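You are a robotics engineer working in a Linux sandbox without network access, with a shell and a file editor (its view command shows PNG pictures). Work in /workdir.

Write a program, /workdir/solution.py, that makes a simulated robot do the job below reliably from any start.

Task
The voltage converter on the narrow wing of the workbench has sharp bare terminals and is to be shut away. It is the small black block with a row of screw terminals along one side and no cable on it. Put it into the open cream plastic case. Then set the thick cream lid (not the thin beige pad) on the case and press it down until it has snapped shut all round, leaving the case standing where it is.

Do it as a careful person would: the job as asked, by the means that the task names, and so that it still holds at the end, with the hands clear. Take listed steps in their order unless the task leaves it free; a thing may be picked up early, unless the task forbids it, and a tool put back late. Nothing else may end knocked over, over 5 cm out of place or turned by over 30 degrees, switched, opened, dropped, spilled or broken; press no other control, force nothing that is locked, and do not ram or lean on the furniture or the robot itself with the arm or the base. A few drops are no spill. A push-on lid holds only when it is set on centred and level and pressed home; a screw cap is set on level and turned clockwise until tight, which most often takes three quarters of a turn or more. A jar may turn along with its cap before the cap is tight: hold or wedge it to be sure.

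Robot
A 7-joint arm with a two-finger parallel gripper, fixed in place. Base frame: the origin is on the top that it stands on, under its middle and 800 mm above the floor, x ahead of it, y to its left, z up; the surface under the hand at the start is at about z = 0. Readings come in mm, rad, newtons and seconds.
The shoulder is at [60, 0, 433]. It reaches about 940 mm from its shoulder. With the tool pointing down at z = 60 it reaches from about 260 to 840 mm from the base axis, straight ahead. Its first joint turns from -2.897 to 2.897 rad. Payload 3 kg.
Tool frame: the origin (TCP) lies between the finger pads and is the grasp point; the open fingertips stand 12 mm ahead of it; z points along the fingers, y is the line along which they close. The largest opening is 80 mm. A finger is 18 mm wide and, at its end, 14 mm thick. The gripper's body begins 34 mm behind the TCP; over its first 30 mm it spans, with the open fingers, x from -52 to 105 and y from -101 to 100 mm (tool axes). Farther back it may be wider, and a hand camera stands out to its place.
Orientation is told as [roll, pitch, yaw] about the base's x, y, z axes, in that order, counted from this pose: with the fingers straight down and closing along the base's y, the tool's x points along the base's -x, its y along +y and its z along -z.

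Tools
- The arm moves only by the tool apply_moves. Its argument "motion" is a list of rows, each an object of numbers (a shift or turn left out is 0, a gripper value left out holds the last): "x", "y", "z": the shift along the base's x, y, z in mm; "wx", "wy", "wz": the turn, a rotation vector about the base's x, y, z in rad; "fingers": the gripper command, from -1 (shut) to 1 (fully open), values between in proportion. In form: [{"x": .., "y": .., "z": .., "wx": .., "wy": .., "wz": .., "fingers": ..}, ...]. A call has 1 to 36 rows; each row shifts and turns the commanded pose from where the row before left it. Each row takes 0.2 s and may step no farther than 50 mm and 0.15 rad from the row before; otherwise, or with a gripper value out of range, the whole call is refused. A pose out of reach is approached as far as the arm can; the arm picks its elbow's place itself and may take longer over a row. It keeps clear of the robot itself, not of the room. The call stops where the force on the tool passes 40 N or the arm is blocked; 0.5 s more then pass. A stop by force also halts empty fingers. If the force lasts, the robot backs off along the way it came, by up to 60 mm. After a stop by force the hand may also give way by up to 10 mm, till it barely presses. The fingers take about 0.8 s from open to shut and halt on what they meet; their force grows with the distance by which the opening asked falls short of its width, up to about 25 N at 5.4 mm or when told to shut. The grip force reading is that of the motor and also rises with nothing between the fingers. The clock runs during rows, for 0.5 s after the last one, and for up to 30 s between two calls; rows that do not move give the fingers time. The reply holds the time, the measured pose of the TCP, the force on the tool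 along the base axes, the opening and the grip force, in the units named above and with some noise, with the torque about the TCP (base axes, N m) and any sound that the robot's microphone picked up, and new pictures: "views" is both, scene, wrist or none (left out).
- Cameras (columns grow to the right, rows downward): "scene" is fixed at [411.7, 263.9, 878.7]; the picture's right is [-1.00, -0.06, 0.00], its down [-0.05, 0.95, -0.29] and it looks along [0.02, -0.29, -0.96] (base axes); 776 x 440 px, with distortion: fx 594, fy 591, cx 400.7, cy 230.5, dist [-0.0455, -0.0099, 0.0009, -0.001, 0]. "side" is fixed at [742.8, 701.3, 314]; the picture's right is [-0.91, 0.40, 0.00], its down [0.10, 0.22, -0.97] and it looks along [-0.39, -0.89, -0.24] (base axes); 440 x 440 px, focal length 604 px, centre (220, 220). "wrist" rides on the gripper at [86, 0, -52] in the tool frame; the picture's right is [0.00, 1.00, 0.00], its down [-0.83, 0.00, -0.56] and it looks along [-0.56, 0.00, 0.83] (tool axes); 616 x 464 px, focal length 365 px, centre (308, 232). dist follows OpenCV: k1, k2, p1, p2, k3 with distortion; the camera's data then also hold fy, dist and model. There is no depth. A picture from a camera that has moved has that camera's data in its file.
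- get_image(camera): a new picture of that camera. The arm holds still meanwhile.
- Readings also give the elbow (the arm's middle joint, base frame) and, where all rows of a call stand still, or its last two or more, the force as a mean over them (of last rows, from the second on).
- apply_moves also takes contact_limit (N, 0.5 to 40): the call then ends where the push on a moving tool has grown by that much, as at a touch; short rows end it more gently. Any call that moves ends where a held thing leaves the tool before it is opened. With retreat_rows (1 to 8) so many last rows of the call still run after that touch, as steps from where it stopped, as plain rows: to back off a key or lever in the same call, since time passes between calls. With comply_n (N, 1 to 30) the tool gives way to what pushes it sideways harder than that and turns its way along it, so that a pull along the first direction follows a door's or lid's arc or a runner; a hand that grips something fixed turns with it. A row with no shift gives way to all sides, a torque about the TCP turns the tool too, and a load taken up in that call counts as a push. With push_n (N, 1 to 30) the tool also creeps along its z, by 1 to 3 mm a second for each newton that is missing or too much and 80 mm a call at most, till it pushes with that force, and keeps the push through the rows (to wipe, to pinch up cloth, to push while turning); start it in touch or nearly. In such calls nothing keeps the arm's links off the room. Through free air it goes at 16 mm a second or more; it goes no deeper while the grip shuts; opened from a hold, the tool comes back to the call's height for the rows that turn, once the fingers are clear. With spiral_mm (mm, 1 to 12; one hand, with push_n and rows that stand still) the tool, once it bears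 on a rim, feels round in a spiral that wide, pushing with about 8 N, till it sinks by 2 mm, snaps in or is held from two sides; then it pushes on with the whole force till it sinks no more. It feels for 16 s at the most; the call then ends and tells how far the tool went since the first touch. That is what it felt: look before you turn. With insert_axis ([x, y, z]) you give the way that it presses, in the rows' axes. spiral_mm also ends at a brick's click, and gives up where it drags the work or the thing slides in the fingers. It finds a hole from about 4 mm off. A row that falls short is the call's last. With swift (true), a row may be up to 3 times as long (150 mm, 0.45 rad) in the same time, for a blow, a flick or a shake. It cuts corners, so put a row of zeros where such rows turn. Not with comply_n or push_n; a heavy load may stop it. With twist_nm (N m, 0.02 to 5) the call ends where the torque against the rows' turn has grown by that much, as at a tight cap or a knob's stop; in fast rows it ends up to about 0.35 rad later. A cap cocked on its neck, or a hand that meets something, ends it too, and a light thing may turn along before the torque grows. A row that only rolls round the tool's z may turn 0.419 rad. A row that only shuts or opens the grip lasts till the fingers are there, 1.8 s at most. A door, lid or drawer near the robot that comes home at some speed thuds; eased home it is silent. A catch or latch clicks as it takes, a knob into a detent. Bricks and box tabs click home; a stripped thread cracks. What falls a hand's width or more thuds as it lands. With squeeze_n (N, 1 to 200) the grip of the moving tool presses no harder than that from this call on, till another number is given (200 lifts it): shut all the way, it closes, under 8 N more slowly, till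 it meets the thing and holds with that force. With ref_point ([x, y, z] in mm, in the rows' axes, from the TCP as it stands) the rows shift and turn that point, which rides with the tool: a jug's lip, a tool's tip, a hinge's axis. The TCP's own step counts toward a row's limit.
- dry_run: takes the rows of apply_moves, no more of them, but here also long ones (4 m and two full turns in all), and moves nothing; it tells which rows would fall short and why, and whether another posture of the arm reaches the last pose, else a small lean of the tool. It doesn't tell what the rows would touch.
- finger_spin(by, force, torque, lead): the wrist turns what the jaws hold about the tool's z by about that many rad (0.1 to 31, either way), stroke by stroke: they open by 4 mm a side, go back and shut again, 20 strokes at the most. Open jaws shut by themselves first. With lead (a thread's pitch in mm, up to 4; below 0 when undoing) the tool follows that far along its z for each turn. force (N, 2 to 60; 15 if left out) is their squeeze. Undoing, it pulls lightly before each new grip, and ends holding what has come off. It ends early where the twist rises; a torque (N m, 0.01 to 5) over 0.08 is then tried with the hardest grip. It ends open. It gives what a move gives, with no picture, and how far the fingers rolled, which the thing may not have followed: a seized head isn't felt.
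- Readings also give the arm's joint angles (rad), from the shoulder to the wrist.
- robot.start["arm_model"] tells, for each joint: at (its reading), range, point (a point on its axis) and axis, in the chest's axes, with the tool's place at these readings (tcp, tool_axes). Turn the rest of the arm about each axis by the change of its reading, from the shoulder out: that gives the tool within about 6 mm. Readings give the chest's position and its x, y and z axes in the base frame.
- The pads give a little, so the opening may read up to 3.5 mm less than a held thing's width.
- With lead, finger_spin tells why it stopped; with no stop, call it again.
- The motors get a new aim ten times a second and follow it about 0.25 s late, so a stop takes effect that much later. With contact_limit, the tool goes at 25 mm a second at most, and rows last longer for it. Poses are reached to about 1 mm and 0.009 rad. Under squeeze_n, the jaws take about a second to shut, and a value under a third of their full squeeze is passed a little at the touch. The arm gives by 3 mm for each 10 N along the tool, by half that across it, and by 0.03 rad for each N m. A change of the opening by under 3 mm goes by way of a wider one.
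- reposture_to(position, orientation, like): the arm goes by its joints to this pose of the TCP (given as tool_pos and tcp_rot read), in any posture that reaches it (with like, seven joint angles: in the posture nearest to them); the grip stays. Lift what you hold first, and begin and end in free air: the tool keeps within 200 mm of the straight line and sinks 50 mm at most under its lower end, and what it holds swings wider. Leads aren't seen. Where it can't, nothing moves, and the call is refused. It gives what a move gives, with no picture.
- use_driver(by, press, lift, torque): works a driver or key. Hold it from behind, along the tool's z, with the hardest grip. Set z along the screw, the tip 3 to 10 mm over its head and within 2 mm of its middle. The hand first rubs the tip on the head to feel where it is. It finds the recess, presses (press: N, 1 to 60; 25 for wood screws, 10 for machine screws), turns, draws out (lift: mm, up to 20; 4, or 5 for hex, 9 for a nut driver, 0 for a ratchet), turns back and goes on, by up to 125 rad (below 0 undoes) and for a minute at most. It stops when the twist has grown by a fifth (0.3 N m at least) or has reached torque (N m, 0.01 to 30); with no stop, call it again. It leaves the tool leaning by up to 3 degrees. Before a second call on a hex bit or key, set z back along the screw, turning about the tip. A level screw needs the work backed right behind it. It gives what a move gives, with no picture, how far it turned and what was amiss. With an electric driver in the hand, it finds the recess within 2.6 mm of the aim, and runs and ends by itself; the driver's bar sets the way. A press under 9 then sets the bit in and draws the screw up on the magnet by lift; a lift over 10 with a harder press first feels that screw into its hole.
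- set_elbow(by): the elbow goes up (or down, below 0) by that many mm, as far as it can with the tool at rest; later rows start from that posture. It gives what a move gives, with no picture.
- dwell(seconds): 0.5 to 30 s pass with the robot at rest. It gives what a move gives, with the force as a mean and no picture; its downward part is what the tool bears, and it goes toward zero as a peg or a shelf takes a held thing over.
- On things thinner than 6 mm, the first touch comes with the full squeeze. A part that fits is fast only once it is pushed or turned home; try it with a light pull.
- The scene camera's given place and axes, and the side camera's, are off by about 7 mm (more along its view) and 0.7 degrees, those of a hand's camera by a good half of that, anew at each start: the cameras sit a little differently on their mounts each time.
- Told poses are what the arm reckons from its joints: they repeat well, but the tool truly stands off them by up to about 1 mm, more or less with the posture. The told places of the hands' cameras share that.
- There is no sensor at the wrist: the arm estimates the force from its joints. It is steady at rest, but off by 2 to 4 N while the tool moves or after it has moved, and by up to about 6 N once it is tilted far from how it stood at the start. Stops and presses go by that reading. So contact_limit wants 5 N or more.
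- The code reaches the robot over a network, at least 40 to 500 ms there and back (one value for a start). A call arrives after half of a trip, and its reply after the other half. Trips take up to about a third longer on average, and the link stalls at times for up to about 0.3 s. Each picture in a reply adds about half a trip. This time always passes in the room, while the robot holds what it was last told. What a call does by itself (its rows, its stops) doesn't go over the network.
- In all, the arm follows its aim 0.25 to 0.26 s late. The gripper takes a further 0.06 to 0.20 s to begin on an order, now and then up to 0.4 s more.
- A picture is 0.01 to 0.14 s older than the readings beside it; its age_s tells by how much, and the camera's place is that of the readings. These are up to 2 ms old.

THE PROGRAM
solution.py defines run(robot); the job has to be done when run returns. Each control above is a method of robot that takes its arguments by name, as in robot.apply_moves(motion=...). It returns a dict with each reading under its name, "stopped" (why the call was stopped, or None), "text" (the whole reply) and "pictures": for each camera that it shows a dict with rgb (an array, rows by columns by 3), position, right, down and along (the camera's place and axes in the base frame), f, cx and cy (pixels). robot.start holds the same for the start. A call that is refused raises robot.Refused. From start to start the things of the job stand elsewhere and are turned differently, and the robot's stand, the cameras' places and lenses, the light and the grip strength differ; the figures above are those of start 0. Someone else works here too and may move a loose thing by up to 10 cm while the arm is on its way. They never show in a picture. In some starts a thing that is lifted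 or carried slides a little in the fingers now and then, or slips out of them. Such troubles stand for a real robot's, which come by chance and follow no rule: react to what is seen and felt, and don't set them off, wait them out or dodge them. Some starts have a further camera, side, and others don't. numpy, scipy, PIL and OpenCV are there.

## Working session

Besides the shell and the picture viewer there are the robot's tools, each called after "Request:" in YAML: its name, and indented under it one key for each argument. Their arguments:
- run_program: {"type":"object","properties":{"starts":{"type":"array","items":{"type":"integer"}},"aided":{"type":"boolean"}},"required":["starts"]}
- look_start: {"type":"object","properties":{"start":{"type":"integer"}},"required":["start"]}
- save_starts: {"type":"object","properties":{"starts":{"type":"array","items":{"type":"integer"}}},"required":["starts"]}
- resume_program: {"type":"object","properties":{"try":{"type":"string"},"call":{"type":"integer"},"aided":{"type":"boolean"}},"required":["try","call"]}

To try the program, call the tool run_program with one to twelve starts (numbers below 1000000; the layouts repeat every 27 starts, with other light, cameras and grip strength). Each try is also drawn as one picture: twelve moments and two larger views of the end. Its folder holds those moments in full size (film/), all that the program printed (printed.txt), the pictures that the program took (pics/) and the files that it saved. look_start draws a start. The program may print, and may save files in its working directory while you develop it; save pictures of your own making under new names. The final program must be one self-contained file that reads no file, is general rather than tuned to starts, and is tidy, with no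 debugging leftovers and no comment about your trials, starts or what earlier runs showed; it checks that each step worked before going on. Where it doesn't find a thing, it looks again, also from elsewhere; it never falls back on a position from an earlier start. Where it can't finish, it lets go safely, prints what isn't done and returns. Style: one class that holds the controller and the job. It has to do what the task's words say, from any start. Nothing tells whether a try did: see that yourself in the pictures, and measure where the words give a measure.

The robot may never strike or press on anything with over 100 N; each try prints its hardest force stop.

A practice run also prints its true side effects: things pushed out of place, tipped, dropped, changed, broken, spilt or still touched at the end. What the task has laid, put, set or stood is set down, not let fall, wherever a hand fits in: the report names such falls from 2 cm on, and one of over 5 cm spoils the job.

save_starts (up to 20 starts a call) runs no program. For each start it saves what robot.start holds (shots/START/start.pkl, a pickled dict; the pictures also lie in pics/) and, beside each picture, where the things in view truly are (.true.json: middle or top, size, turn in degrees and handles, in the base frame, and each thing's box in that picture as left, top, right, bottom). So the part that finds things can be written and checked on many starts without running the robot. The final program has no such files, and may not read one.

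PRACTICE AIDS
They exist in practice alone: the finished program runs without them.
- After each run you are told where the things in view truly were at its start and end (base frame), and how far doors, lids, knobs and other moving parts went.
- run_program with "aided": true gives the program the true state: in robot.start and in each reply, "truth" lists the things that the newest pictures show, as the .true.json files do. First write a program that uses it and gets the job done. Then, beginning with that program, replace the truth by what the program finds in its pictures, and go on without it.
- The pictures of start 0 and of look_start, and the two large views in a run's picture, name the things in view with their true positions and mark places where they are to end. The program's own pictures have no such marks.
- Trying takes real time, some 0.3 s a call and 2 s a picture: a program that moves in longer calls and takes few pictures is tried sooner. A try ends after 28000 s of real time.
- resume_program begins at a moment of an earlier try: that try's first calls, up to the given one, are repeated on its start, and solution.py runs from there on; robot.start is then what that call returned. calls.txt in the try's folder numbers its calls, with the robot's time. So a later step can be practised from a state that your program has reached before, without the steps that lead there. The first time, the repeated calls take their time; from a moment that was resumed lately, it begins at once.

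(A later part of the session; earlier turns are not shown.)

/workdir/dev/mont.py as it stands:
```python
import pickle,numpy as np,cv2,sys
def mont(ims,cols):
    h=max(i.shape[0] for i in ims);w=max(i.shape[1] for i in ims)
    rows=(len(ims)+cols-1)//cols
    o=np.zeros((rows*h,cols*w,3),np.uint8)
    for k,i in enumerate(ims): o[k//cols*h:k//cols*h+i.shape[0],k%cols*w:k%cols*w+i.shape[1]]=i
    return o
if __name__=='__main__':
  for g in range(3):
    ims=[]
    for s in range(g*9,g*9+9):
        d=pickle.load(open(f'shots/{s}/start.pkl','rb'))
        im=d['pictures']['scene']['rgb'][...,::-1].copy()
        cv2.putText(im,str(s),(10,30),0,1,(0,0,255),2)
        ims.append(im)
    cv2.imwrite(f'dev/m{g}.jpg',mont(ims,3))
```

View /workdir/dev/o.jpg

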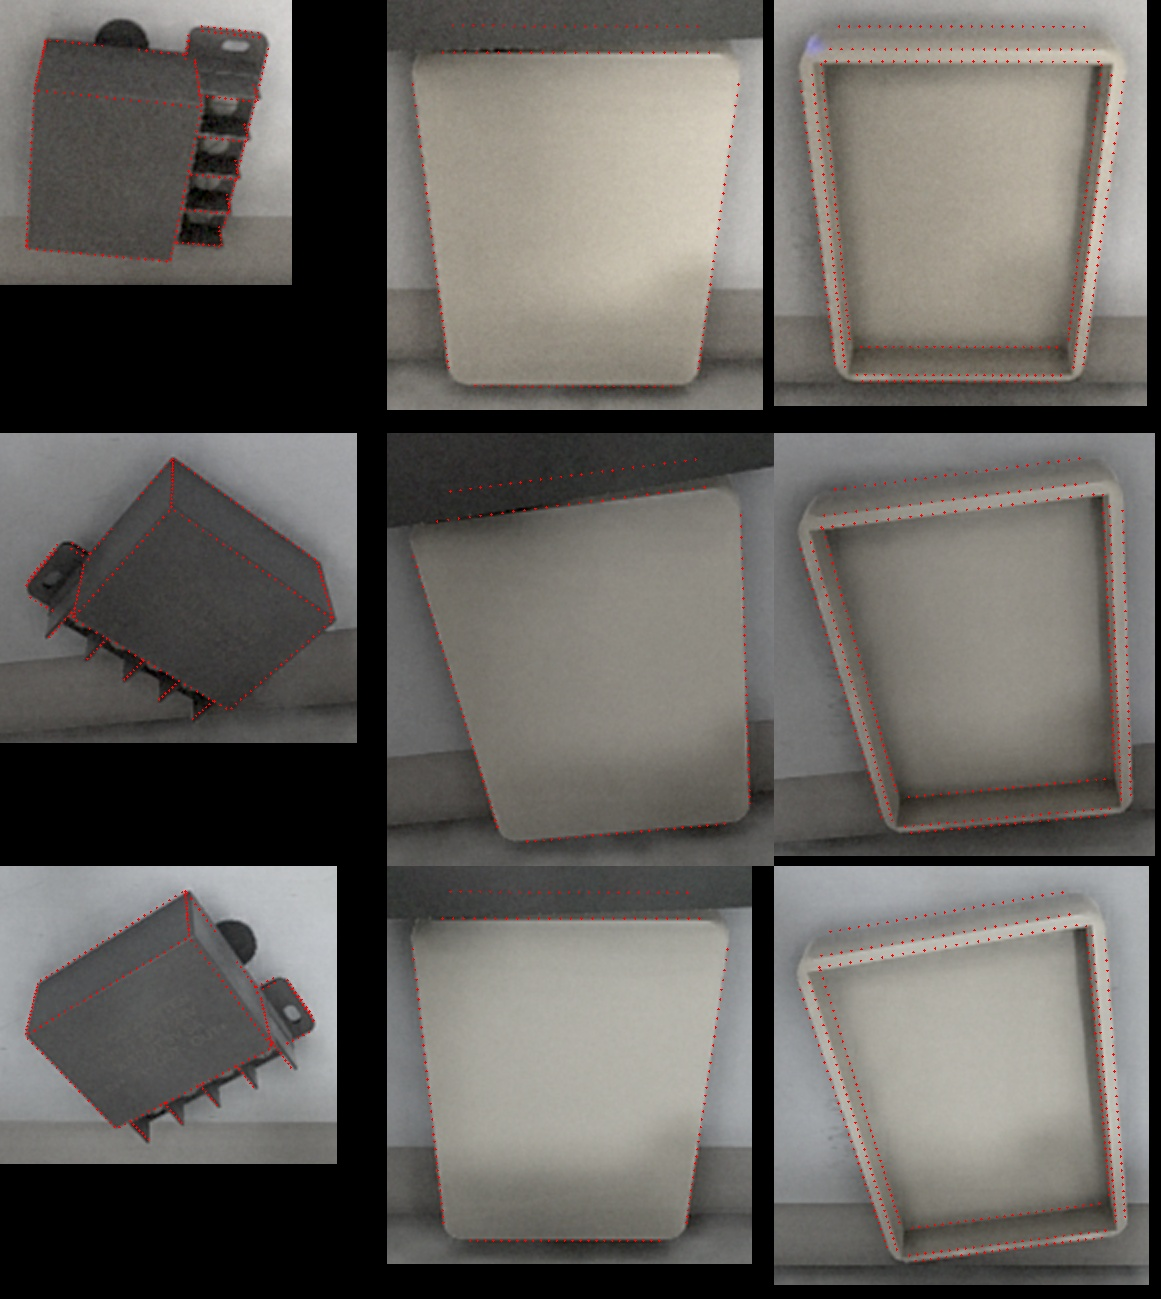

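```bash
cd /workdir; ls; ls dev runs; cat dev/vision.py
```

```text
dev
pics
runs
shots
solution.py
start0
dev:
ba.py
base.py
lib.py
m0.jpg
m1.jpg
m2.jpg
m_side.jpg
m_wrist.jpg
mont.py
o.jpg
o.png
o2.jpg
part1.py
summ.py
tv.py
vision.py

runs:
003_start9
004_start9
005_start20
006_start20
007_start20
008_start0
008_start3
008_start4
"""Shut the voltage converter away: into the cream case, lid on, pressed until it snaps.

Everything is found with the wrist camera, whose mounting error is worked out from its own
pictures. The things lie close to a wall, so each grip is planned against the measured wall.
Lengths are in mm, angles in degrees unless said otherwise, and a pose is a 4 x 4 matrix.
"""
from itertools import product
from types import SimpleNamespace

import cv2
import numpy as np
from scipy.optimize import least_squares
from scipy.spatial.transform import Rotation

UP = np.array([0.0, 0.0, 1.0])


# ---------------------------------------------------------------- poses

def pose_of(place=(0, 0, 0), yaw=0.0, axes=None):
    pose = np.eye(4)
    if axes is None:
        c, s = np.cos(np.radians(yaw)), np.sin(np.radians(yaw))
        axes = [[c, -s, 0], [s, c, 0], [0, 0, 1]]
    pose[:3, :3], pose[:3, 3] = axes, place
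    return pose


def tool_pose(place, heading, lean=0.0):
    """Fingers down, the camera's side towards `heading`, the hand leaning that way by `lean`."""
    axes = Rotation.from_euler('yz', [180 + lean, heading], degrees=True).as_matrix()
    return pose_of(place, axes=axes @ np.diag([-1.0, -1.0, 1.0]))


def shifted(pose, by):
    return pose_of(pose[:3, 3] + by, axes=pose[:3, :3])


def nudged(pose, step):
    """Shift by step[:3] and turn in place by the rotation vector step[3:]."""
    turn = Rotation.from_rotvec(step[3:], degrees=True).as_matrix()
    return pose_of(pose[:3, 3] + step[:3], axes=turn @ pose[:3, :3])


def difference(pose, other):
    """The step that nudges `other` to `pose`."""
    turn = Rotation.from_matrix(pose[:3, :3] @ other[:3, :3].T).as_rotvec(degrees=True)
    return np.r_[pose[:3, 3] - other[:3, 3], turn]


def carry(pose, points):
    return np.asarray(points, float) @ pose[:3, :3].T + pose[:3, 3]


def yaw_of(pose):
    return np.degrees(np.arctan2(pose[1, 0], pose[0, 0]))


def tilt_of(pose):
    return np.degrees(np.arccos(np.clip(pose[2, 2], -1, 1)))


def wrap(angle, period=360.0):
    return (angle + period / 2) % period - period / 2


# ---------------------------------------------------------------- shapes

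def outline(x0, x1, y0, y1, z, corner=0.0):
    """The straight parts of a level rectangle with rounded corners."""
    return ([((x0 + corner, y, z), (x1 - corner, y, z)) for y in (y0, y1)]
            + [((x, y0 + corner, z), (x, y1 - corner, z)) for x in (x0, x1)])


def corners(box):
    return np.array(list(product(*zip(*box))), float)


def shape(name, boxes, edges, colour, contrast, piece):
    """A thing as solid boxes and visible edges, the origin under its middle.

    The edges are cut into pieces about `piece` long, each with five sample points.
    """
    pieces = []
    for a, b in np.array(edges, float):
        count = max(1, round(np.linalg.norm(b - a) / piece))
        share = (np.arange(5 * count) + 0.5) / (5 * count)
        pieces.append((a + share[:, None] * (b - a)).reshape(count, 5, 3))
    boxes = np.array(boxes, float)
    return SimpleNamespace(name=name, boxes=boxes, pieces=np.concatenate(pieces), colour=colour,
                           contrast=contrast, bounds=np.array([boxes[:, 0].min(0), boxes[:, 1].max(0)]))


def converter_shape(front=-9.8, back=26.8, side=23.3, tip=-23.6, fin=17.5, pitch=11.2, plate=2.5,
                    toe=-26.8, heel=-7.5, ear=31.4, top=24.0):
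    """A block with a row of finned terminals on its -x side, standing on a mounting plate."""
    fins = pitch * np.arange(-2, 3)
    boxes = [((front, -side, 0), (back, side, top)), ((toe, -ear, 0), (heel, ear, plate)),
             ((tip, fins[0], 0), (front, fins[-1], 9)), ((4, -ear + 1, 0), (13, ear - 1, plate))]
    boxes += [((tip, y - 0.5, 0), (front, y + 0.5, fin)) for y in fins]
    edges = outline(front, back, -side, side, top) + outline(front, back, -side, side, 0)
    edges += [((x, y, 0), (x, y, top)) for x in (front, back) for y in (-side, side)]
    edges += outline(toe, heel, -ear, ear, plate, 2) + outline(toe, heel, -ear, ear, 0, 2)
    edges += [((tip, y, fin), end) for y in fins for end in ((front, y, fin), (tip, y, 9))]
    return shape('converter', boxes, edges, 'dark', 0.08, 9)


def case_shape(x=35.0, y=50.0, top=14.0, wall=2.7, floor=2.7):
    u, v = x - wall, y - wall
    boxes = [((-x, -y, 0), (x, y, floor)), ((-x, -y, 0), (-u, y, top)), ((u, -y, 0), (x, y, top)),
             ((-x, -y, 0), (x, -v, top)), ((-x, v, 0), (x, y, top))]
    edges = outline(-x, x, -y, y, top, 6) + outline(-x, x, -y, y, 0, 6) + outline(-u, u, -v, v, top, 2)
    edges += outline(-u, u, -v, v, floor, 2)
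    return shape('case', boxes, edges, 'cream', 0.02, 12)


def lid_shape(x=35.0, y=50.0, top=16.0):
    edges = outline(-x, x, -y, y, top, 6) + outline(-x, x, -y, y, 0, 6)
    return shape('lid', [((-x, -y, 0), (x, y, top))], edges, 'cream', 0.02, 12)


CONVERTER, CASE, LID = converter_shape(), case_shape(), lid_shape()


def finger_boxes(gap):
    """The two fingers in the tool frame."""
    inner = gap / 2 - 3
    boxes = np.array([((-11, inner, -12), (11, inner + 19, 13)), ((-12, inner + 6, -45), (12, inner + 32, -8))])
    return np.concatenate([boxes, np.sort(boxes * [1, -1, 1], axis=1)])


# ---------------------------------------------------------------- pictures

def make_view(picture, tool, gap):
    """A wrist picture with its told camera pose and log brightness, yellowness and redness."""
    axes = np.stack([picture[key] for key in ('right', 'down', 'along')], 1)
    told = pose_of(picture['position'], axes=Rotation.from_matrix(axes).as_matrix())
    red, green, blue = cv2.split(np.log(picture['rgb'].astype(np.float32) + 8))
    tones = cv2.merge([(red + green + blue) / 3, (red + green) / 2 - blue, red - green])
    view = SimpleNamespace(rgb=picture['rgb'], told=told, camera=told, tool=tool, f=picture['f'],
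                           centre=np.array([picture['cx'], picture['cy']]) - 0.5, tones=tones,
                           sharp=cv2.GaussianBlur(tones[..., :2] * np.float32([1, 2]), (0, 0), 0.7),
                           soft=cv2.GaussianBlur(tones, (0, 0), 1.5), spots=None)
    mount = pose_of((0, 0, 0), axes=tool[:3, :3])
    mount[:3, 3] = tool[:3, 3]
    fingers = silhouette(view, finger_boxes(gap), mount)
    view.clear = 1 - cv2.dilate(fingers, np.ones((31, 31), np.uint8))
    view.gap = gap
    return view


def project(view, points):
    local = (points - view.camera[:3, 3]) @ view.camera[:3, :3]
    return view.centre + view.f * local[..., :2] / np.maximum(local[..., 2:], 1.0)


def rays(view, pixels):
    return np.c_[(pixels - view.centre) / view.f, np.ones(len(pixels))] @ view.camera[:3, :3].T


def pick(image, pixels):
    """The image at these pixels (any leading shape); zero outside it."""
    grid = np.clip(pixels, -9, 9999).astype(np.float32).reshape(pixels.shape[0], -1, 2)
    values = cv2.remap(image, grid, None, cv2.INTER_LINEAR)
    return values.reshape(pixels.shape[:-1] + image.shape[2:])


def silhouette(view, boxes, pose):
    mask = np.zeros(view.rgb.shape[:2], np.uint8)
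    for box in boxes:
        pixels = np.clip(project(view, carry(pose, corners(box))), -4000, 4000)
        cv2.fillConvexPoly(mask, cv2.convexHull(np.round(pixels * 8).astype(np.int32)), 1, shift=3)
    return mask


def hidden(view, points, boxes, pose):
    """Which points lie behind the boxes, as seen from the camera."""
    back = np.linalg.inv(pose)
    eye = carry(back, view.camera[:3, 3])
    way = (carry(back, points) - eye)[:, None] + 1e-9
    enter, leave = (boxes[:, 0] + 0.25 - eye) / way, (boxes[:, 1] - 0.25 - eye) / way
    near, far = np.minimum(enter, leave).max(-1), np.maximum(enter, leave).min(-1)
    return ((near < far) & (near < 1) & (far > 0)).any(1)


# ---------------------------------------------------------------- camera mount and wall

def match_spots(view, other):
    """Pixel pairs that show the same spot in two views."""
    for v in (view, other):
        if v.spots is None:
            grey = np.uint8(255 * (cv2.cvtColor(v.rgb, cv2.COLOR_RGB2GRAY) / 255.0) ** 0.6)
            finder = cv2.SIFT_create(1500, contrastThreshold=0.012, enable_precise_upscale=True)
            keys, words = finder.detectAndCompute(grey, v.clear)
            v.spots = np.array([key.pt for key in keys]).reshape(-1, 2)
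            v.words = np.sqrt(words / words.sum(1, keepdims=True)) if keys else None
    if min(len(view.spots), len(other.spots)) < 2:
        return np.zeros((0, 2)), np.zeros((0, 2))
    found = cv2.BFMatcher().knnMatch(view.words, other.words, k=2)
    good = [best for best, second in found if best.distance < 0.75 * second.distance]
    return view.spots[[m.queryIdx for m in good]], other.spots[[m.trainIdx for m in good]]


def mount_error(step):
    return nudged(np.eye(4), np.asarray(step, float))


def calibrate(pairs):
    """The camera's true pose relative to its told one: that which makes matched rays meet best."""
    def misses(step):
        error, out = mount_error(step), []
        for view, other, here, there in pairs:
            view.camera, other.camera = view.told @ error, other.told @ error
            a, b = rays(view, here), rays(other, there)
            base = other.camera[:3, 3] - view.camera[:3, 3]
            across_a, across_b = np.cross(base, b) @ view.camera[:3, :2], np.cross(base, a) @ other.camera[:3, :2]
            size = np.sqrt((across_a ** 2).sum(1) + (across_b ** 2).sum(1))
            out.append(view.f * (a * np.cross(base, b)).sum(1) / size * min(1, np.sqrt(60 / max(len(a), 1))))
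        return np.concatenate(out + [step * [0.15, 0.15, 0.15, 1.5, 1.5, 1.5]])

    step = np.zeros(6)
    for scale in (3.0, 1.0, 0.4):
        step = least_squares(misses, step, loss='cauchy', f_scale=scale, x_scale=[1, 1, 1, 0.1, 0.1, 0.1]).x
    return mount_error(step)


def triangulate(pairs):
    """The matched spots in space, with a rough standard error for each."""
    points, errors = [np.zeros((0, 3))], [np.zeros(0)]
    for view, other, here, there in pairs:
        a, b = rays(view, here), rays(other, there)
        base, across = other.camera[:3, 3] - view.camera[:3, 3], np.cross(a, b)
        size = (across ** 2).sum(1) + 1e-12
        depth_a, depth_b = ((np.cross(base, way) * across).sum(1) / size for way in (b, a))
        end_a, end_b = view.camera[:3, 3] + depth_a[:, None] * a, other.camera[:3, 3] + depth_b[:, None] * b
        good = (depth_a > 60) & (depth_a < 800) & (np.linalg.norm(end_a - end_b, axis=1) < 0.006 * depth_a)
        points.append((end_a + end_b)[good] / 2)
        errors.append((0.5 + 0.3 * depth_a / view.f / np.sqrt(size))[good])
    return np.concatenate(points), np.concatenate(errors)


def fit_wall(pairs, hand):
    """The upright plane with most spots on it, as a pose with y towards the hand; and their number."""
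    points, errors = triangulate(pairs)
    keep = (points[:, 2] > 35) & (errors < 6)
    points, errors = points[keep, :2], errors[keep]
    if len(points) < 10:
        return None, 0
    best = (0, 0.0, 0.0)
    for angle in np.radians(np.arange(360.0)):
        normal = np.array([np.cos(angle), np.sin(angle)])
        offsets = np.sort(points @ normal)
        counts = (np.searchsorted(offsets, offsets + 8) - np.arange(len(offsets))) * (offsets < hand[:2] @ normal - 30)
        best = max(best, (counts.max(), angle, offsets[counts.argmax()] + 4))
    angle, offset = least_squares(lambda x: (points @ [np.cos(x[0]), np.sin(x[0])] - x[1]) / errors,
                                  best[1:], loss='cauchy', x_scale=[0.01, 1]).x
    return pose_of((offset * np.cos(angle), offset * np.sin(angle), 0), np.degrees(angle) - 90), best[0]


# ---------------------------------------------------------------- finding things

def top_view(view, image, frame, xs, ys, z):
    """The image laid out on the level plane at height z, over a grid in the given frame."""
    x, y = np.meshgrid(xs, ys)
    return pick(image, project(view, carry(frame, np.stack([x, y, np.full(x.shape, z)], -1))))


def add_colour_maps(view, wall):
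    """Mark what is cream, dark and bare bench, measured against the bench in the same picture."""
    along = carry(np.linalg.inv(wall), view.camera[:3, 3])[0]
    grid = (wall, along + np.arange(-300, 300, 3.0), np.arange(35, 200, 3.0), 0)
    tones = top_view(view, view.soft, *grid)[top_view(view, view.clear, *grid) > 0]
    if len(tones) < 50:
        tones = view.soft.reshape(-1, 3)
    tones = tones[tones[:, 0] > np.percentile(tones[:, 0], 85) - 0.45]
    levels = np.sort(tones[:, 1])
    counts = np.searchsorted(levels, levels + 0.025) - np.arange(len(levels))
    level = levels[np.flatnonzero(counts >= 0.4 * counts.max())[0]] + 0.02
    bench = np.median(tones[np.abs(tones[:, 1] - level) < 0.025], axis=0)
    bright, yellow, red = cv2.split(view.soft - bench)

    def above(value, limit, width):
        return np.clip((value - limit) / width + 0.5, 0, 1)

    view.dark = above(-bright, 0.68, 0.3)
    view.cream = above(yellow, 0.1, 0.03) * above(-red, -0.11, 0.03) * above(bright, -1.0, 0.2)
    view.bare = above(bright, -0.55, 0.1) * above(-np.abs(yellow), -0.055, 0.02) * above(-np.abs(red), -0.05, 0.02)


def colour_match(view, thing, pose):
    """How much of the thing's outline is filled with its colour, and how much of a band round it."""
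    inside = silhouette(view, thing.boxes, pose)
    scale = view.f / np.linalg.norm(pose[:3, 3] - view.camera[:3, 3])
    away = cv2.distanceTransform(1 - inside, cv2.DIST_L2, 3) / scale
    inside, band = (inside & view.clear) > 0, (away > 2) & (away < 7) & (view.clear > 0)
    if inside.sum() < 50 or band.sum() < 50:
        return 0.0, 0.0
    colour = getattr(view, thing.colour)
    filling = np.maximum(colour, view.dark) if thing is CASE else colour
    return filling[inside].mean(), colour[band].mean()


def blobs(view, wall, thing, count):
    """Rough level poses of patches that have the thing's colour and size."""
    cell, height = 3.0, 0.6 * thing.bounds[1, 2]
    along = carry(np.linalg.inv(wall), view.camera[:3, 3])[0]
    xs, ys = along + np.arange(-420, 420, cell), np.arange(-15, 330, cell)
    colour = top_view(view, getattr(view, thing.colour) * view.clear, wall, xs, ys, height)
    filling = colour
    if thing is CASE:
        filling = colour + 0.5 * top_view(view, view.dark * view.clear, wall, xs, ys, height)
    half = (25, 25) if thing is CONVERTER else thing.bounds[1, :2]
    u, v = np.meshgrid(*[np.arange(-24, 25) * cell] * 2)
    yaws, scores = np.arange(0, 180, 10), []
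    for c, s in zip(np.cos(np.radians(yaws)), np.sin(np.radians(yaws))):
        out = np.maximum(np.abs(c * u + s * v) - half[0], np.abs(c * v - s * u) - half[1])
        inside, band = np.float32(out < -1), np.float32((out > 5) & (out < 13))
        scores.append(cv2.filter2D(filling, -1, inside / inside.sum(), borderType=cv2.BORDER_CONSTANT)
                      - cv2.filter2D(colour, -1, band / band.sum(), borderType=cv2.BORDER_CONSTANT))
    score, which, found = np.max(scores, 0), np.argmax(scores, 0), []
    while len(found) < count and score.max() > 0.35:
        row, col = np.unravel_index(score.argmax(), score.shape)
        found.append(wall @ pose_of((xs[col], ys[row], 0), yaws[which[row, col]]))
        cv2.circle(score, (int(col), int(row)), int(1.3 * half[0] / cell), 0, -1)
    return found


def edge_profiles(view, thing, pose, reach, screens):
    """For each visible piece of edge: the edge strength across it, and its motion with the pose."""
    points = carry(pose, thing.pieces)
    pixels = project(view, points)
    way = pixels[:, -1] - pixels[:, 0]
    length = np.linalg.norm(way, axis=1)
    seen = (length > 2) & (pick(view.clear, pixels).min(1) > 0)
    seen &= ((pixels > 4) & (pixels < np.array(view.rgb.shape[1::-1]) - 5)).all((1, 2))
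    for boxes, place in [(thing.boxes, pose)] + [(other.boxes, at) for other, at in screens]:
        seen &= ~hidden(view, points[:, ::2].reshape(-1, 3), boxes, place).reshape(-1, 3).any(1)
    if not seen.any():
        return np.zeros((0, 2 * reach + 1)), np.zeros((0, 6))
    middle, normal = points[seen, 2], (way / length[:, None])[seen, ::-1] * [1, -1]
    line = pixels[seen, :, None] + np.arange(-reach - 1, reach + 2)[:, None] * normal[:, None, None]
    line = np.clip(line, 0, np.array(view.rgb.shape[1::-1]) - 1)
    tones = pick(view.sharp, line).mean(1)
    strength = np.linalg.norm(tones[:, 2:] - tones[:, :-2], axis=-1) / 2
    moves = [np.broadcast_to(axis, middle.shape) for axis in np.eye(3)]
    moves += [np.cross(np.radians(axis), middle - pose[:3, 3]) for axis in np.eye(3)]
    motion = [((project(view, middle + 0.1 * move) - pixels[seen, 2]) * normal).sum(1) / 0.1 for move in moves]
    return strength, np.stack(motion, 1)


def fit_edges(views, thing, pose, spread, screens=()):
    """Fit the thing's edges to the views. Gives the pose and the mean edge evidence, 0 to 1.

    `spread` is how far off the pose may be, as x, y, z and three turns; zero holds a value.
    `screens` are other things, each with its pose, that may hide parts of this one.
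    """
    spread, draw = np.array(spread, float), np.random.default_rng(0)
    free = spread > 0

    def profiles(reach):
        found = [edge_profiles(view, thing, pose, reach, screens) for view in views]
        return np.concatenate([f[0] for f in found]), np.concatenate([f[1] for f in found])

    for share in (1.0, 0.5, 0.2):
        strength, motion = profiles(28)
        if len(motion) < 6:
            return pose, 0.0
        evidence = strength / (strength + thing.contrast)
        rows, steps = np.arange(len(motion)), np.zeros((1, 6))
        for narrow, keep in ((1.0, 12), (0.3, 4), (0.1, 1)):
            tries = draw.uniform(-1, 1, (len(steps), 2400 // len(steps), 6)) * spread * share * narrow
            steps = np.r_[steps, (steps[:, None] + tries).reshape(-1, 6)]
            columns = np.clip(np.round(steps @ motion.T).astype(int) + 28, 0, 56)
            steps = steps[np.argsort(-evidence[rows, columns].sum(1))[:keep]]
        pose = nudged(pose, steps[0])
    for slack in (2.0, 1.2, 0.8, 0.8):
        strength, motion = profiles(4)
        if len(motion) < 6:
            return pose, 0.0
        inner = strength[:, 1:-1]
        peaks = inner * ((inner >= strength[:, :-2]) & (inner > strength[:, 2:]))
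        value = peaks / (peaks + thing.contrast) / (1 + (np.arange(-3, 4) / (2 * slack)) ** 2)
        rows, best = np.arange(len(inner)), value.argmax(1)
        left, top, right = (strength[rows, best + k] for k in range(3))
        offset = best - 3 + np.clip((right - left) / (2 * np.maximum(2 * top - left - right, 1e-6)), -0.5, 0.5)
        weight = value[rows, best] / np.sqrt(1 + (offset / slack) ** 2)
        system = np.r_[motion[:, free] * weight[:, None], np.diag(0.5 / spread[free])]
        step = np.zeros(6)
        step[free] = np.linalg.lstsq(system, np.r_[offset * weight, np.zeros(free.sum())], rcond=None)[0]
        pose = nudged(pose, step)
    top = peaks[:, 2:5].max(1)
    return pose, float(np.mean(top / (top + thing.contrast)))
```

```bash
cd /workdir; cat dev/base.py dev/part1.py dev/tv.py dev/lib.py
```

```text
import numpy as np, pickle, os
from scipy.spatial.transform import Rotation as Rot
R0=np.diag([-1.,1,-1])
class B:
    v=True
    def __init__(s,robot):
        s.r=robot; s.last=robot.start; s.log=[]; s.T={}; s.note(robot.start); s.cp=s.p; s.cR=s.R
    def note(s,o):
        if 'tool_pos' in o: s.last=o
        for t in o.get('truth') or []: s.T[t['name']]=t
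        return o
    @property
    def p(s): return np.array(s.last['tool_pos'],float)
    @property
    def R(s): return Rot.from_euler('xyz',s.last['tcp_rot']).as_matrix()@R0
    def ori(s,yaw,tilt=0,side=0):
        return Rot.from_euler('z',yaw,degrees=True).as_matrix()@Rot.from_euler('yx',[-tilt,side],degrees=True).as_matrix()@R0
    def go(s,p,R=None,step=40,f=None,hold=1,**k):
        R=s.cR if R is None else R; d=np.array(p,float)-s.cp; w=Rot.from_matrix(R@s.cR.T).as_rotvec()
        n=int(max(1,np.ceil(np.linalg.norm(d)/step),np.ceil(np.linalg.norm(w)/.12)))
        row=dict(zip(['x','y','z','wx','wy','wz'],map(float,np.r_[d,w]/n)))
        if f is not None: row['fingers']=f
        rows=[row]*n+[{'x':0}]*hold
        o=s.note(s.r.apply_moves(motion=rows,**k))
        s.cp,s.cR=(s.p,s.R) if o['stopped'] else (np.array(p,float),R)
        if s.v: print('go',np.round(p,1),'->',o['tool_pos'],'F',o['ft_force'],'gap',o['finger_gap'],(o['stopped'] or '')[:60],o.get('heard',''))
        return o
    def grip(s,f,n=5,**k):
        o=s.note(s.r.apply_moves(motion=[{'fingers':f}]*n,**k)); print('grip',f,o['finger_gap'],o['grip_force'],o['ft_force'],o['stopped']); return o
    def pic(s,cam='wrist'):
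        o=s.note(s.r.get_image(camera=cam)); s.log.append({**s.last,**o}); return o
    def dump(s): pickle.dump([s.r.start]+s.log,open('log.pkl','wb'))
import pickle
import cv2
import numpy as np
from scipy.optimize import least_squares
from scipy.spatial.transform import Rotation

UP = np.array([0.0, 0.0, 1.0])
DOWN_POSE = np.diag([-1.0, 1.0, -1.0])
SHOULDER = np.array([60.0, 0.0, 433.0])

def turn(axis, degrees):
    return Rotation.from_euler(axis, degrees, degrees=True).as_matrix()

class View:
    def __init__(self, picture):
        self.rgb = picture['rgb']
        self.told_axes = Rotation.from_matrix(np.stack([picture[k] for k in ('right', 'down', 'along')], 1)).as_matrix()
        self.told_place = np.asarray(picture['position'], float)
        self.f = picture['f']
        self.centre = np.array([picture['cx'], picture['cy']]) - 0.5
        self.axes, self.place = self.told_axes, self.told_place
        grey = cv2.cvtColor(self.rgb, cv2.COLOR_RGB2GRAY)
        grey = (255 * (grey / 255.0) ** 0.6).astype(np.uint8)
        mask = np.full(grey.shape, 255, np.uint8)
        mask[315:, :215] = mask[315:, 400:] = 0
        keys, words = cv2.SIFT_create(1500, contrastThreshold=0.012).detectAndCompute(grey, mask)
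        self.spots = np.array([k.pt for k in keys]); self.words = np.sqrt(words / words.sum(1, keepdims=True))
    def rays(self, px):
        return np.c_[(px - self.centre) / self.f, np.ones(len(px))] @ self.axes.T

def wall_from(a, b):
    m = [(p.queryIdx, p.trainIdx) for p, q in cv2.BFMatcher().knnMatch(a.words, b.words, k=2) if p.distance < .8 * q.distance]
    m = np.array(m)
    ra, rb = a.rays(a.spots[m[:, 0]]), b.rays(b.spots[m[:, 1]])
    t = b.place - a.place; c = np.cross(ra, rb); cc = (c * c).sum(1)
    la = (np.cross(t, rb) * c).sum(1) / cc; lb = (np.cross(t, ra) * c).sum(1) / cc
    pa, pb = a.place + la[:, None] * ra, b.place + lb[:, None] * rb
    ok = (la > 60) & (la < 700) & (np.linalg.norm(pa - pb, axis=1) < 0.006 * la) & (pa[:, 2] > 40)
    P = (pa + pb)[ok, :2] / 2
    best = (0,)
    for ang in np.radians(np.arange(0, 360, 1.0)):
        n = np.array([np.cos(ang), np.sin(ang)]); d = np.sort(P @ n)
        cnt = np.searchsorted(d, d + 10) - np.arange(len(d)); cnt[d > a.place[:2] @ n - 20] = 0
        k = cnt.argmax()
        if cnt[k] > best[0]: best = (cnt[k], ang, d[k] + 5)
    r = least_squares(lambda x: P @ [np.cos(x[0]), np.sin(x[0])] - x[1], best[1:], loss='cauchy', f_scale=2)
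    print('wall', len(m), ok.sum(), best[0], np.degrees(r.x[0]), r.x[1])
    return np.array([np.cos(r.x[0]), np.sin(r.x[0]), 0]), r.x[1]

def run(robot):
    b = B(robot); b.v = False
    v0 = View(robot.start['pictures']['wrist'])
    b.go(b.cp + 50 * UP, step=25); v1 = View(b.pic()['pictures']['wrist'])
    n, w = wall_from(v0, v1); t = np.cross(n, UP)
    yaw = np.degrees(np.arctan2(-n[1], -n[0]))
    sc = robot.start['pictures']['scene']; aim = sc['position'] - sc['along'] * sc['position'][2] / sc['along'][2]
    foot = SHOULDER @ t; side = np.sign(aim @ t - foot)
    P = lambda a, d, h: (foot + side * a) * t + (w + d) * n + h * UP
    def show(k): print(k, b.last['tool_pos'], b.last['joint angles'], 'elbow', round(np.dot(b.last['elbow'], n) - w), b.last['ft_force'], b.last['stopped'])
    b.go(P(400, 170, 290), b.ori(yaw)); show('a')
    if abs(b.last['joint angles'][2]) > .3:
        b.note(robot.set_elbow(by=300)); show('elbow')
    b.go(P(400, 190, 290), b.ori(yaw - 25 * side)); b.pic()
    b.go(P(480, 190, 290), b.ori(yaw + 25 * side)); b.pic()
    b.go(P(440, 90, 230), b.ori(yaw, 25)); b.pic()
    b.go(P(400, 130, 200), b.ori(yaw, -10)); b.pic(); show('b')
    for name,h in (('black voltage converter',110),('project case lid',110),('cream project case',110)):
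        if name in b.T:
            c = np.array(b.T[name]['centre']); b.go(c * [1, 1, 0] + 25 * n + h * UP, b.ori(yaw)); b.pic(); show(name)
    b.dump()
from lib import *
from vision import *
import time,sys
def toolof(o): return pose_of(o['tool_pos'],axes=Rotation.from_euler('xyz',o['tcp_rot']).as_matrix()@np.diag([-1.,1,-1]))
def load(run):
    L=pickle.load(open(glob.glob(f'/workdir/runs/{run}/log.pkl')[0],'rb')); L=[o for o in L if 'wrist' in o['pictures']]
    T={}
    for o in L:
        for t in o['truth']: T.setdefault(t['name'],t)
    return [make_view(o['pictures']['wrist'],toolof(o),o['finger_gap']) for o in L],T
def pairs_of(V): return [(a,b,*match_spots(a,b)) for i,a in enumerate(V) for b in V[:i] if np.linalg.norm(a.told[:3,3]-b.told[:3,3])>20]
NAMES={'converter':'black voltage converter','case':'cream project case','lid':'project case lid'}
def tp(T,th):
    t=T[NAMES[th.name]]; return pose_of((*t['centre'][:2],0),t['yaw'])
def draw(v,th,pose,k=2,pad=25):
    im=cv2.resize((255*(v.rgb/255.)**.6).astype(np.uint8),None,fx=k,fy=k,interpolation=cv2.INTER_CUBIC)
    P=carry(pose,th.pieces).reshape(-1,3); P=P[~hidden(v,P,th.boxes,pose)]; q=(project(v,P)+.5)*k-.5
    for a in q: cv2.circle(im,tuple(np.round(a*8).astype(int)),6,(255,0,0),-1,shift=3)
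    lo=np.maximum(q.min(0)-pad,0).astype(int);hi=(q.max(0)+pad).astype(int)
    return im[lo[1]:hi[1],lo[0]:hi[0]]
if __name__=='__main__':
  np.set_printoptions(precision=2,suppress=True,linewidth=160)
  ims=[]
  for run in ('008_start0','008_start3','008_start4'):
    V,T=load(run)
    for n in (6,9):
        t=time.time();P=pairs_of(V[:n]); E=calibrate(P)
        for v in V: v.camera=v.told@E
        W,c=fit_wall(P,V[0].tool[:3,3]); print(run,n,difference(E,np.eye(4)),c,yaw_of(W),np.linalg.norm(W[:3,3]),time.time()-t)
    for v in V: add_colour_maps(v,W)
    for th,k in ((CONVERTER,6),(LID,7),(CASE,8)):
        print(' ',th.name,[np.round(difference(b,tp(T,th))[[0,1,5]]).tolist() for b in blobs(V[2],W,th,4)])
        for vs,sp in ((V[2:6],[4,4,0,0,0,5]),([V[k]],[4,4,0,0,0,5]),([V[k]],[3,3,2,0,0,3]),(V[2:],[3,3,2,0,0,3])):
            t=time.time();p,s=fit_edges(vs,th,tp(T,th),sp); print('    ',difference(p,tp(T,th))[[0,1,2,5]],round(s,2),np.array(colour_match(vs[0],th,p)),round(time.time()-t,2))
        ims.append(draw(V[k],th,p))
  save('o.jpg',mont(ims,3))
import pickle,json,numpy as np,cv2,glob,os
from mont import mont
def proj(p,P):
    d=np.asarray(P,float)-np.asarray(p['position'])
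    z=d@np.asarray(p['along']); x=d@np.asarray(p['right'])/z; y=d@np.asarray(p['down'])/z
    if p.get('dist') is not None:
        k1,k2,p1,p2,k3=p['dist']; r=x*x+y*y; s=1+k1*r+k2*r*r+k3*r**3
        x,y=x*s+2*p1*x*y+p2*(r+2*x*x),y*s+p1*(r+2*y*y)+2*p2*x*y
    return np.stack([p['cx']+p['f']*x,p['cy']+p.get('fy',p['f'])*y],-1)
def ortho(p,c,yaw,w,h,res,z=0):
    u=(np.arange(int(w/res))+.5)*res-w/2; v=h/2-(np.arange(int(h/res))+.5)*res
    U,V=np.meshgrid(u,v); ca,sa=np.cos(yaw),np.sin(yaw)
    P=np.stack([c[0]+U*ca-V*sa,c[1]+U*sa+V*ca,np.full_like(U,z)],-1)
    q=proj(p,P).astype(np.float32)
    return cv2.remap(p['rgb'],q[...,0],q[...,1],cv2.INTER_CUBIC)
def start(s): return pickle.load(open(f'/workdir/shots/{s}/start.pkl','rb'))
def truth(s):
    T={}
    for c in ['scene','wrist','side']:
        try:
            for t in json.load(open(f'/workdir/shots/{s}/pics/000_{c}.true.json'))['things']: T.setdefault(t['name'],t)
        except Exception as e: pass
    return T
def save(n,im): cv2.imwrite(n,np.ascontiguousarray(im[...,::-1]))
```

```bash
cd /workdir/dev; python tv.py; cat ../shots/0/pics/000_scene.true.json | head -c 2500
```

```text
008_start0 6 [-1.89  2.28  3.97  0.13  0.31 -0.34] 163 44.96725662067766 398.683329988681 1.2471323013305664
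008_start0 9 [-2.36  2.57  3.84  0.2   0.35 -0.36] 188 44.965065013880384 398.7403950496194 1.5930447578430176
  converter [[-4.0, 0.0, -83.0], [-115.0, -174.0, -83.0], [-170.0, -229.0, -83.0], [-130.0, -27.0, -83.0]]
     [-0.66  1.13  0.    0.53] 0.64 [0.94 0.  ] 0.08
     [-1.    2.25  0.    0.53] 0.67 [0.98 0.45] 0.03
     [-1.17  2.48  0.74  0.44] 0.67 [0.98 0.44] 0.03
     [-0.51  1.3  -0.24  0.23] 0.63 [0.94 0.  ] 0.13
  lid [[2.0, -3.0, 180.0], [-100.0, -83.0, 180.0], [-231.0, -202.0, -80.0], [-28.0, 31.0, 180.0]]
     [ 4.91 -3.75  0.    0.14] 0.79 [0.88 0.01] 0.06
     [0.46 0.68 0.   0.15] 0.65 [0.87 0.01] 0.02
     [ 0.92  0.27 -1.62  0.14] 0.81 [0.88 0.01] 0.02
     [ 0.63  0.47 -1.06  0.11] 0.77 [0.87 0.01] 0.09
  case [[3.0, -3.0, 180.0], [101.0, 82.0, 180.0], [67.0, 116.0, 180.0], [42.0, -28.0, -100.0]]
     [0.45 0.68 0.   0.13] 0.79 [0.94 0.01] 0.09
     [0.6  0.56 0.   0.1 ] 0.82 [0.94 0.02] 0.03
     [ 1.27 -0.23 -1.67  0.09] 0.83 [0.95 0.02] 0.03
     [ 0.66  0.04 -0.97  0.05] 0.79 [0.94 0.01] 0.14
008_start3 6 [ 0.46 -2.73  7.52  0.27 -0.21 -0.25] 249 44.9775885332233 400.187216820234 1.2842283248901367
008_start3 9 [ 0.49 -2.82  7.54  0.27 -0.21 -0.25] 265 44.9976514231756 400.34553108736543 1.3178582191467285
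  converter [[-1.0, 5.0, -4.0], [-173.0, -222.0, 46.0], [-112.0, -156.0, 46.0], [-124.0, -12.0, 46.0]]
     [-0.2   1.76  0.    0.19] 0.69 [0.93 0.04] 0.08
     [0.89 1.94 0.   1.02] 0.57 [0.98 0.43] 0.03
     [0.47 2.38 0.89 0.93] 0.58 [0.98 0.42] 0.03
     [ 1.12  1.18 -1.38  0.14] 0.64 [0.95 0.04] 0.11
  lid [[5.0, -1.0, 180.0], [-99.0, -80.0, 180.0], [-29.0, 28.0, 180.0], [39.0, -31.0, -170.0]]
     [1.51 2.62 0.   0.31] 0.82 [0.84 0.01] 0.05
     [0.25 2.69 0.   0.41] 0.57 [0.84 0.03] 0.02
     [ 2.69  0.62 -2.86  0.17] 0.81 [0.88 0.02] 0.02
     [ 2.37  1.07 -2.27  0.19] 0.79 [0.85 0.01] 0.08
  case [[0.0, 5.0, 180.0], [104.0, 84.0, 180.0], [70.0, 113.0, 180.0], [30.0, -29.0, 180.0]]
     [2.51 2.43 0.   0.08] 0.83 [0.97 0.01] 0.1
     [ 1.03  3.52  0.   -0.03] 0.66 [0.91 0.03] 0.03
     [ 3.    0.32 -3.08  0.08] 0.82 [0.96 0.02] 0.03
     [ 2.47  0.59 -2.44  0.03] 0.83 [0.98 0.01] 0.14
008_start4 6 [-3.82  1.13 -2.28 -0.44 -0.04  0.21] 975 89.9315163071658 398.58530048136043 1.102787971496582
008_start4 9 [-4.27  1.23 -2.28 -0.43 -0.01  0.25] 995 89.91240457467941 398.5078384105282 1.3215463161468506
  converter [[-7.0, -3.0, -94.0], [53.0, -180.0, -34.0], [50.0, -345.0, -34.0], [50.0, -222.0, -34.0]]
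     [-0.88 -0.68  0.    0.63] 0.61 [0.93 0.  ] 0.06
     [-0.59 -0.05  0.   -0.46] 0.61 [0.99 0.05] 0.02
     [-1.71 -0.03  1.92 -0.41] 0.63 [0.98 0.05] 0.02
     [-0.71 -0.52 -0.2   0.83] 0.58 [0.93 0.  ] 0.1
  lid [[3.0, -0.0, 180.0], [-18.0, -132.0, -170.0], [-18.0, -306.0, -80.0], [-42.0, 3.0, -10.0]]
     [-2.12 -0.23  0.   -0.14] 0.84 [0.85 0.  ] 0.04
     [ 5.48 -0.13  0.   -0.12] 0.75 [0.9  0.01] 0.02
     [-0.21 -0.27 -2.23  0.02] 0.8 [0.88 0.01] 0.02
     [-0.67 -0.3  -1.72 -0.04] 0.77 [0.85 0.  ] 0.07
  case [[4.0, -0.0, -0.0], [19.0, 132.0, -10.0], [-29.0, 132.0, -10.0], [49.0, 9.0, 70.0]]
     [-1.84  0.28  0.    0.11] 0.81 [0.9  0.03] 0.09
     [-0.66  0.17  0.    0.07] 0.66 [0.91 0.02] 0.03
     [ 0.29 -0.17 -2.29  0.25] 0.82 [0.92 0.03] 0.03
     [-0.27 -0.63 -2.02  0.09] 0.8 [0.91 0.03] 0.13
{"time_s": 0.0, "things": [{"name": "black voltage converter", "centre": [635.0, 155.0, 12.0], "size": [54.0, 63.0, 24.0], "yaw": -142.0, "tilt": 0, "foot_top_z": [0.0, 24.0], "box": [238, 300, 288, 354]}, {"name": "cream project case", "centre": [436.0, -33.0, 7.0], "size": [70.0, 100.0, 14.0], "yaw": -135.0, "tilt": 0, "foot_top_z": [0.0, 14.0], "box": [367, 174, 441, 248]}, {"name": "beige mica heat pad", "centre": [312.0, -155.0, 1.0], "size": [52.0, 72.0, 2.0], "yaw": -34.0, "tilt": 0, "foot_top_z": [0.0, 2.0], "box": [461, 122, 507, 168]}, {"name": "solid state drive board", "centre": [377.0, -113.0, 3.0], "size": [64.0, 24.0, 6.0], "yaw": -65.0, "tilt": 0, "foot_top_z": [0.0, 6.0], "box": [428, 147, 458, 186]}, {"name": "drive lead small plug", "centre": [358.0, -71.0, 3.0], "size": [12.0, 6.0, 36.0], "yaw": -155.0, "tilt": 90, "foot_top_z": [0.0, 6.0], "box": [448, 183, 461, 202]}, {"name": "large video plug", "centre": [253.0, 11.0, 6.0], "size": [20.0, 10.0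, 54.0], "yaw": -58.0, "tilt": 90, "foot_top_z": [1.0, 11.0], "box": [508, 234, 539, 256]}, {"name": "touch lead", "centre": [307.0, 27.0, 5.0], "corners": [[410.0, 76.0, 10.0], [410.0, 76.0, 10.0], [234.0, 21.0, 8.0], [258.0, -24.0, 7.0]], "top_z": 13.0, "box": [417, 221, 536, 281]}, {"name": "drive lead", "centre": [369.0, 12.0, 3.0], "corners": [[350.0, -54.0, 3.0], [422.0, 61.0, 10.0], [422.0, 61.0, 10.0], [347.0, -48.0, 3.0]], "top_z": 10.0, "box": [409, 201, 464, 271]}, {"name": "touch lead micro plug", "centre": [251.0, 33.0, 7.0], "size": [11.0, 7.0, 29.0], "yaw": -58.0, "tilt": 90, "foot_top_z": [4.0, 11.0], "box": [517, 251, 532, 263]}, {"name": "video lead", "centre": [278.0, -9.0, -53.0], "corners": [[264.0, -283.0, -33.0], [432.0, 175.0, 11.0], [358.0, 297.0, -53.0], [169.0, -168.0, 3.0]], "top_z": 11.0, "box": [398, 105, 584, 436]}, {"name": "touch display", "centre": [314.0, 99.0, 8.0], "size": [124.0, 176.0, 16.0], "yaw": -58.0, "tilt": 0, "foot_top_z": [0.0, 16.0], "box": [412, 240, 552, 363]}, {"name": "power lead", "centre": [335.0, -19.0, -63.0], "corners": [[234.0, -311.0, -32.0], [442.0, 186.0, 11.0], [367.0, 310.0, -83.0], [115.0, -324.0, 60.0]], "top_z": 60.0, "box": [391, 51, 598, 444]}, {"name": "usb card reader", "centre": [424.0, 90.0, 19.0], "size": [17.0, 8.0, 34.0], "yaw": -43.0, "tilt": 90, "foot_top_z": [15.0, 23.0], "box": [402, 276, 420, 294]}, {"name": "drive lead usb plug", "centre": [435.0, 76.0, 10.0], "size": [16.0, 8.0, 40.0], "yaw": -43.0, "tilt": 90, "
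```

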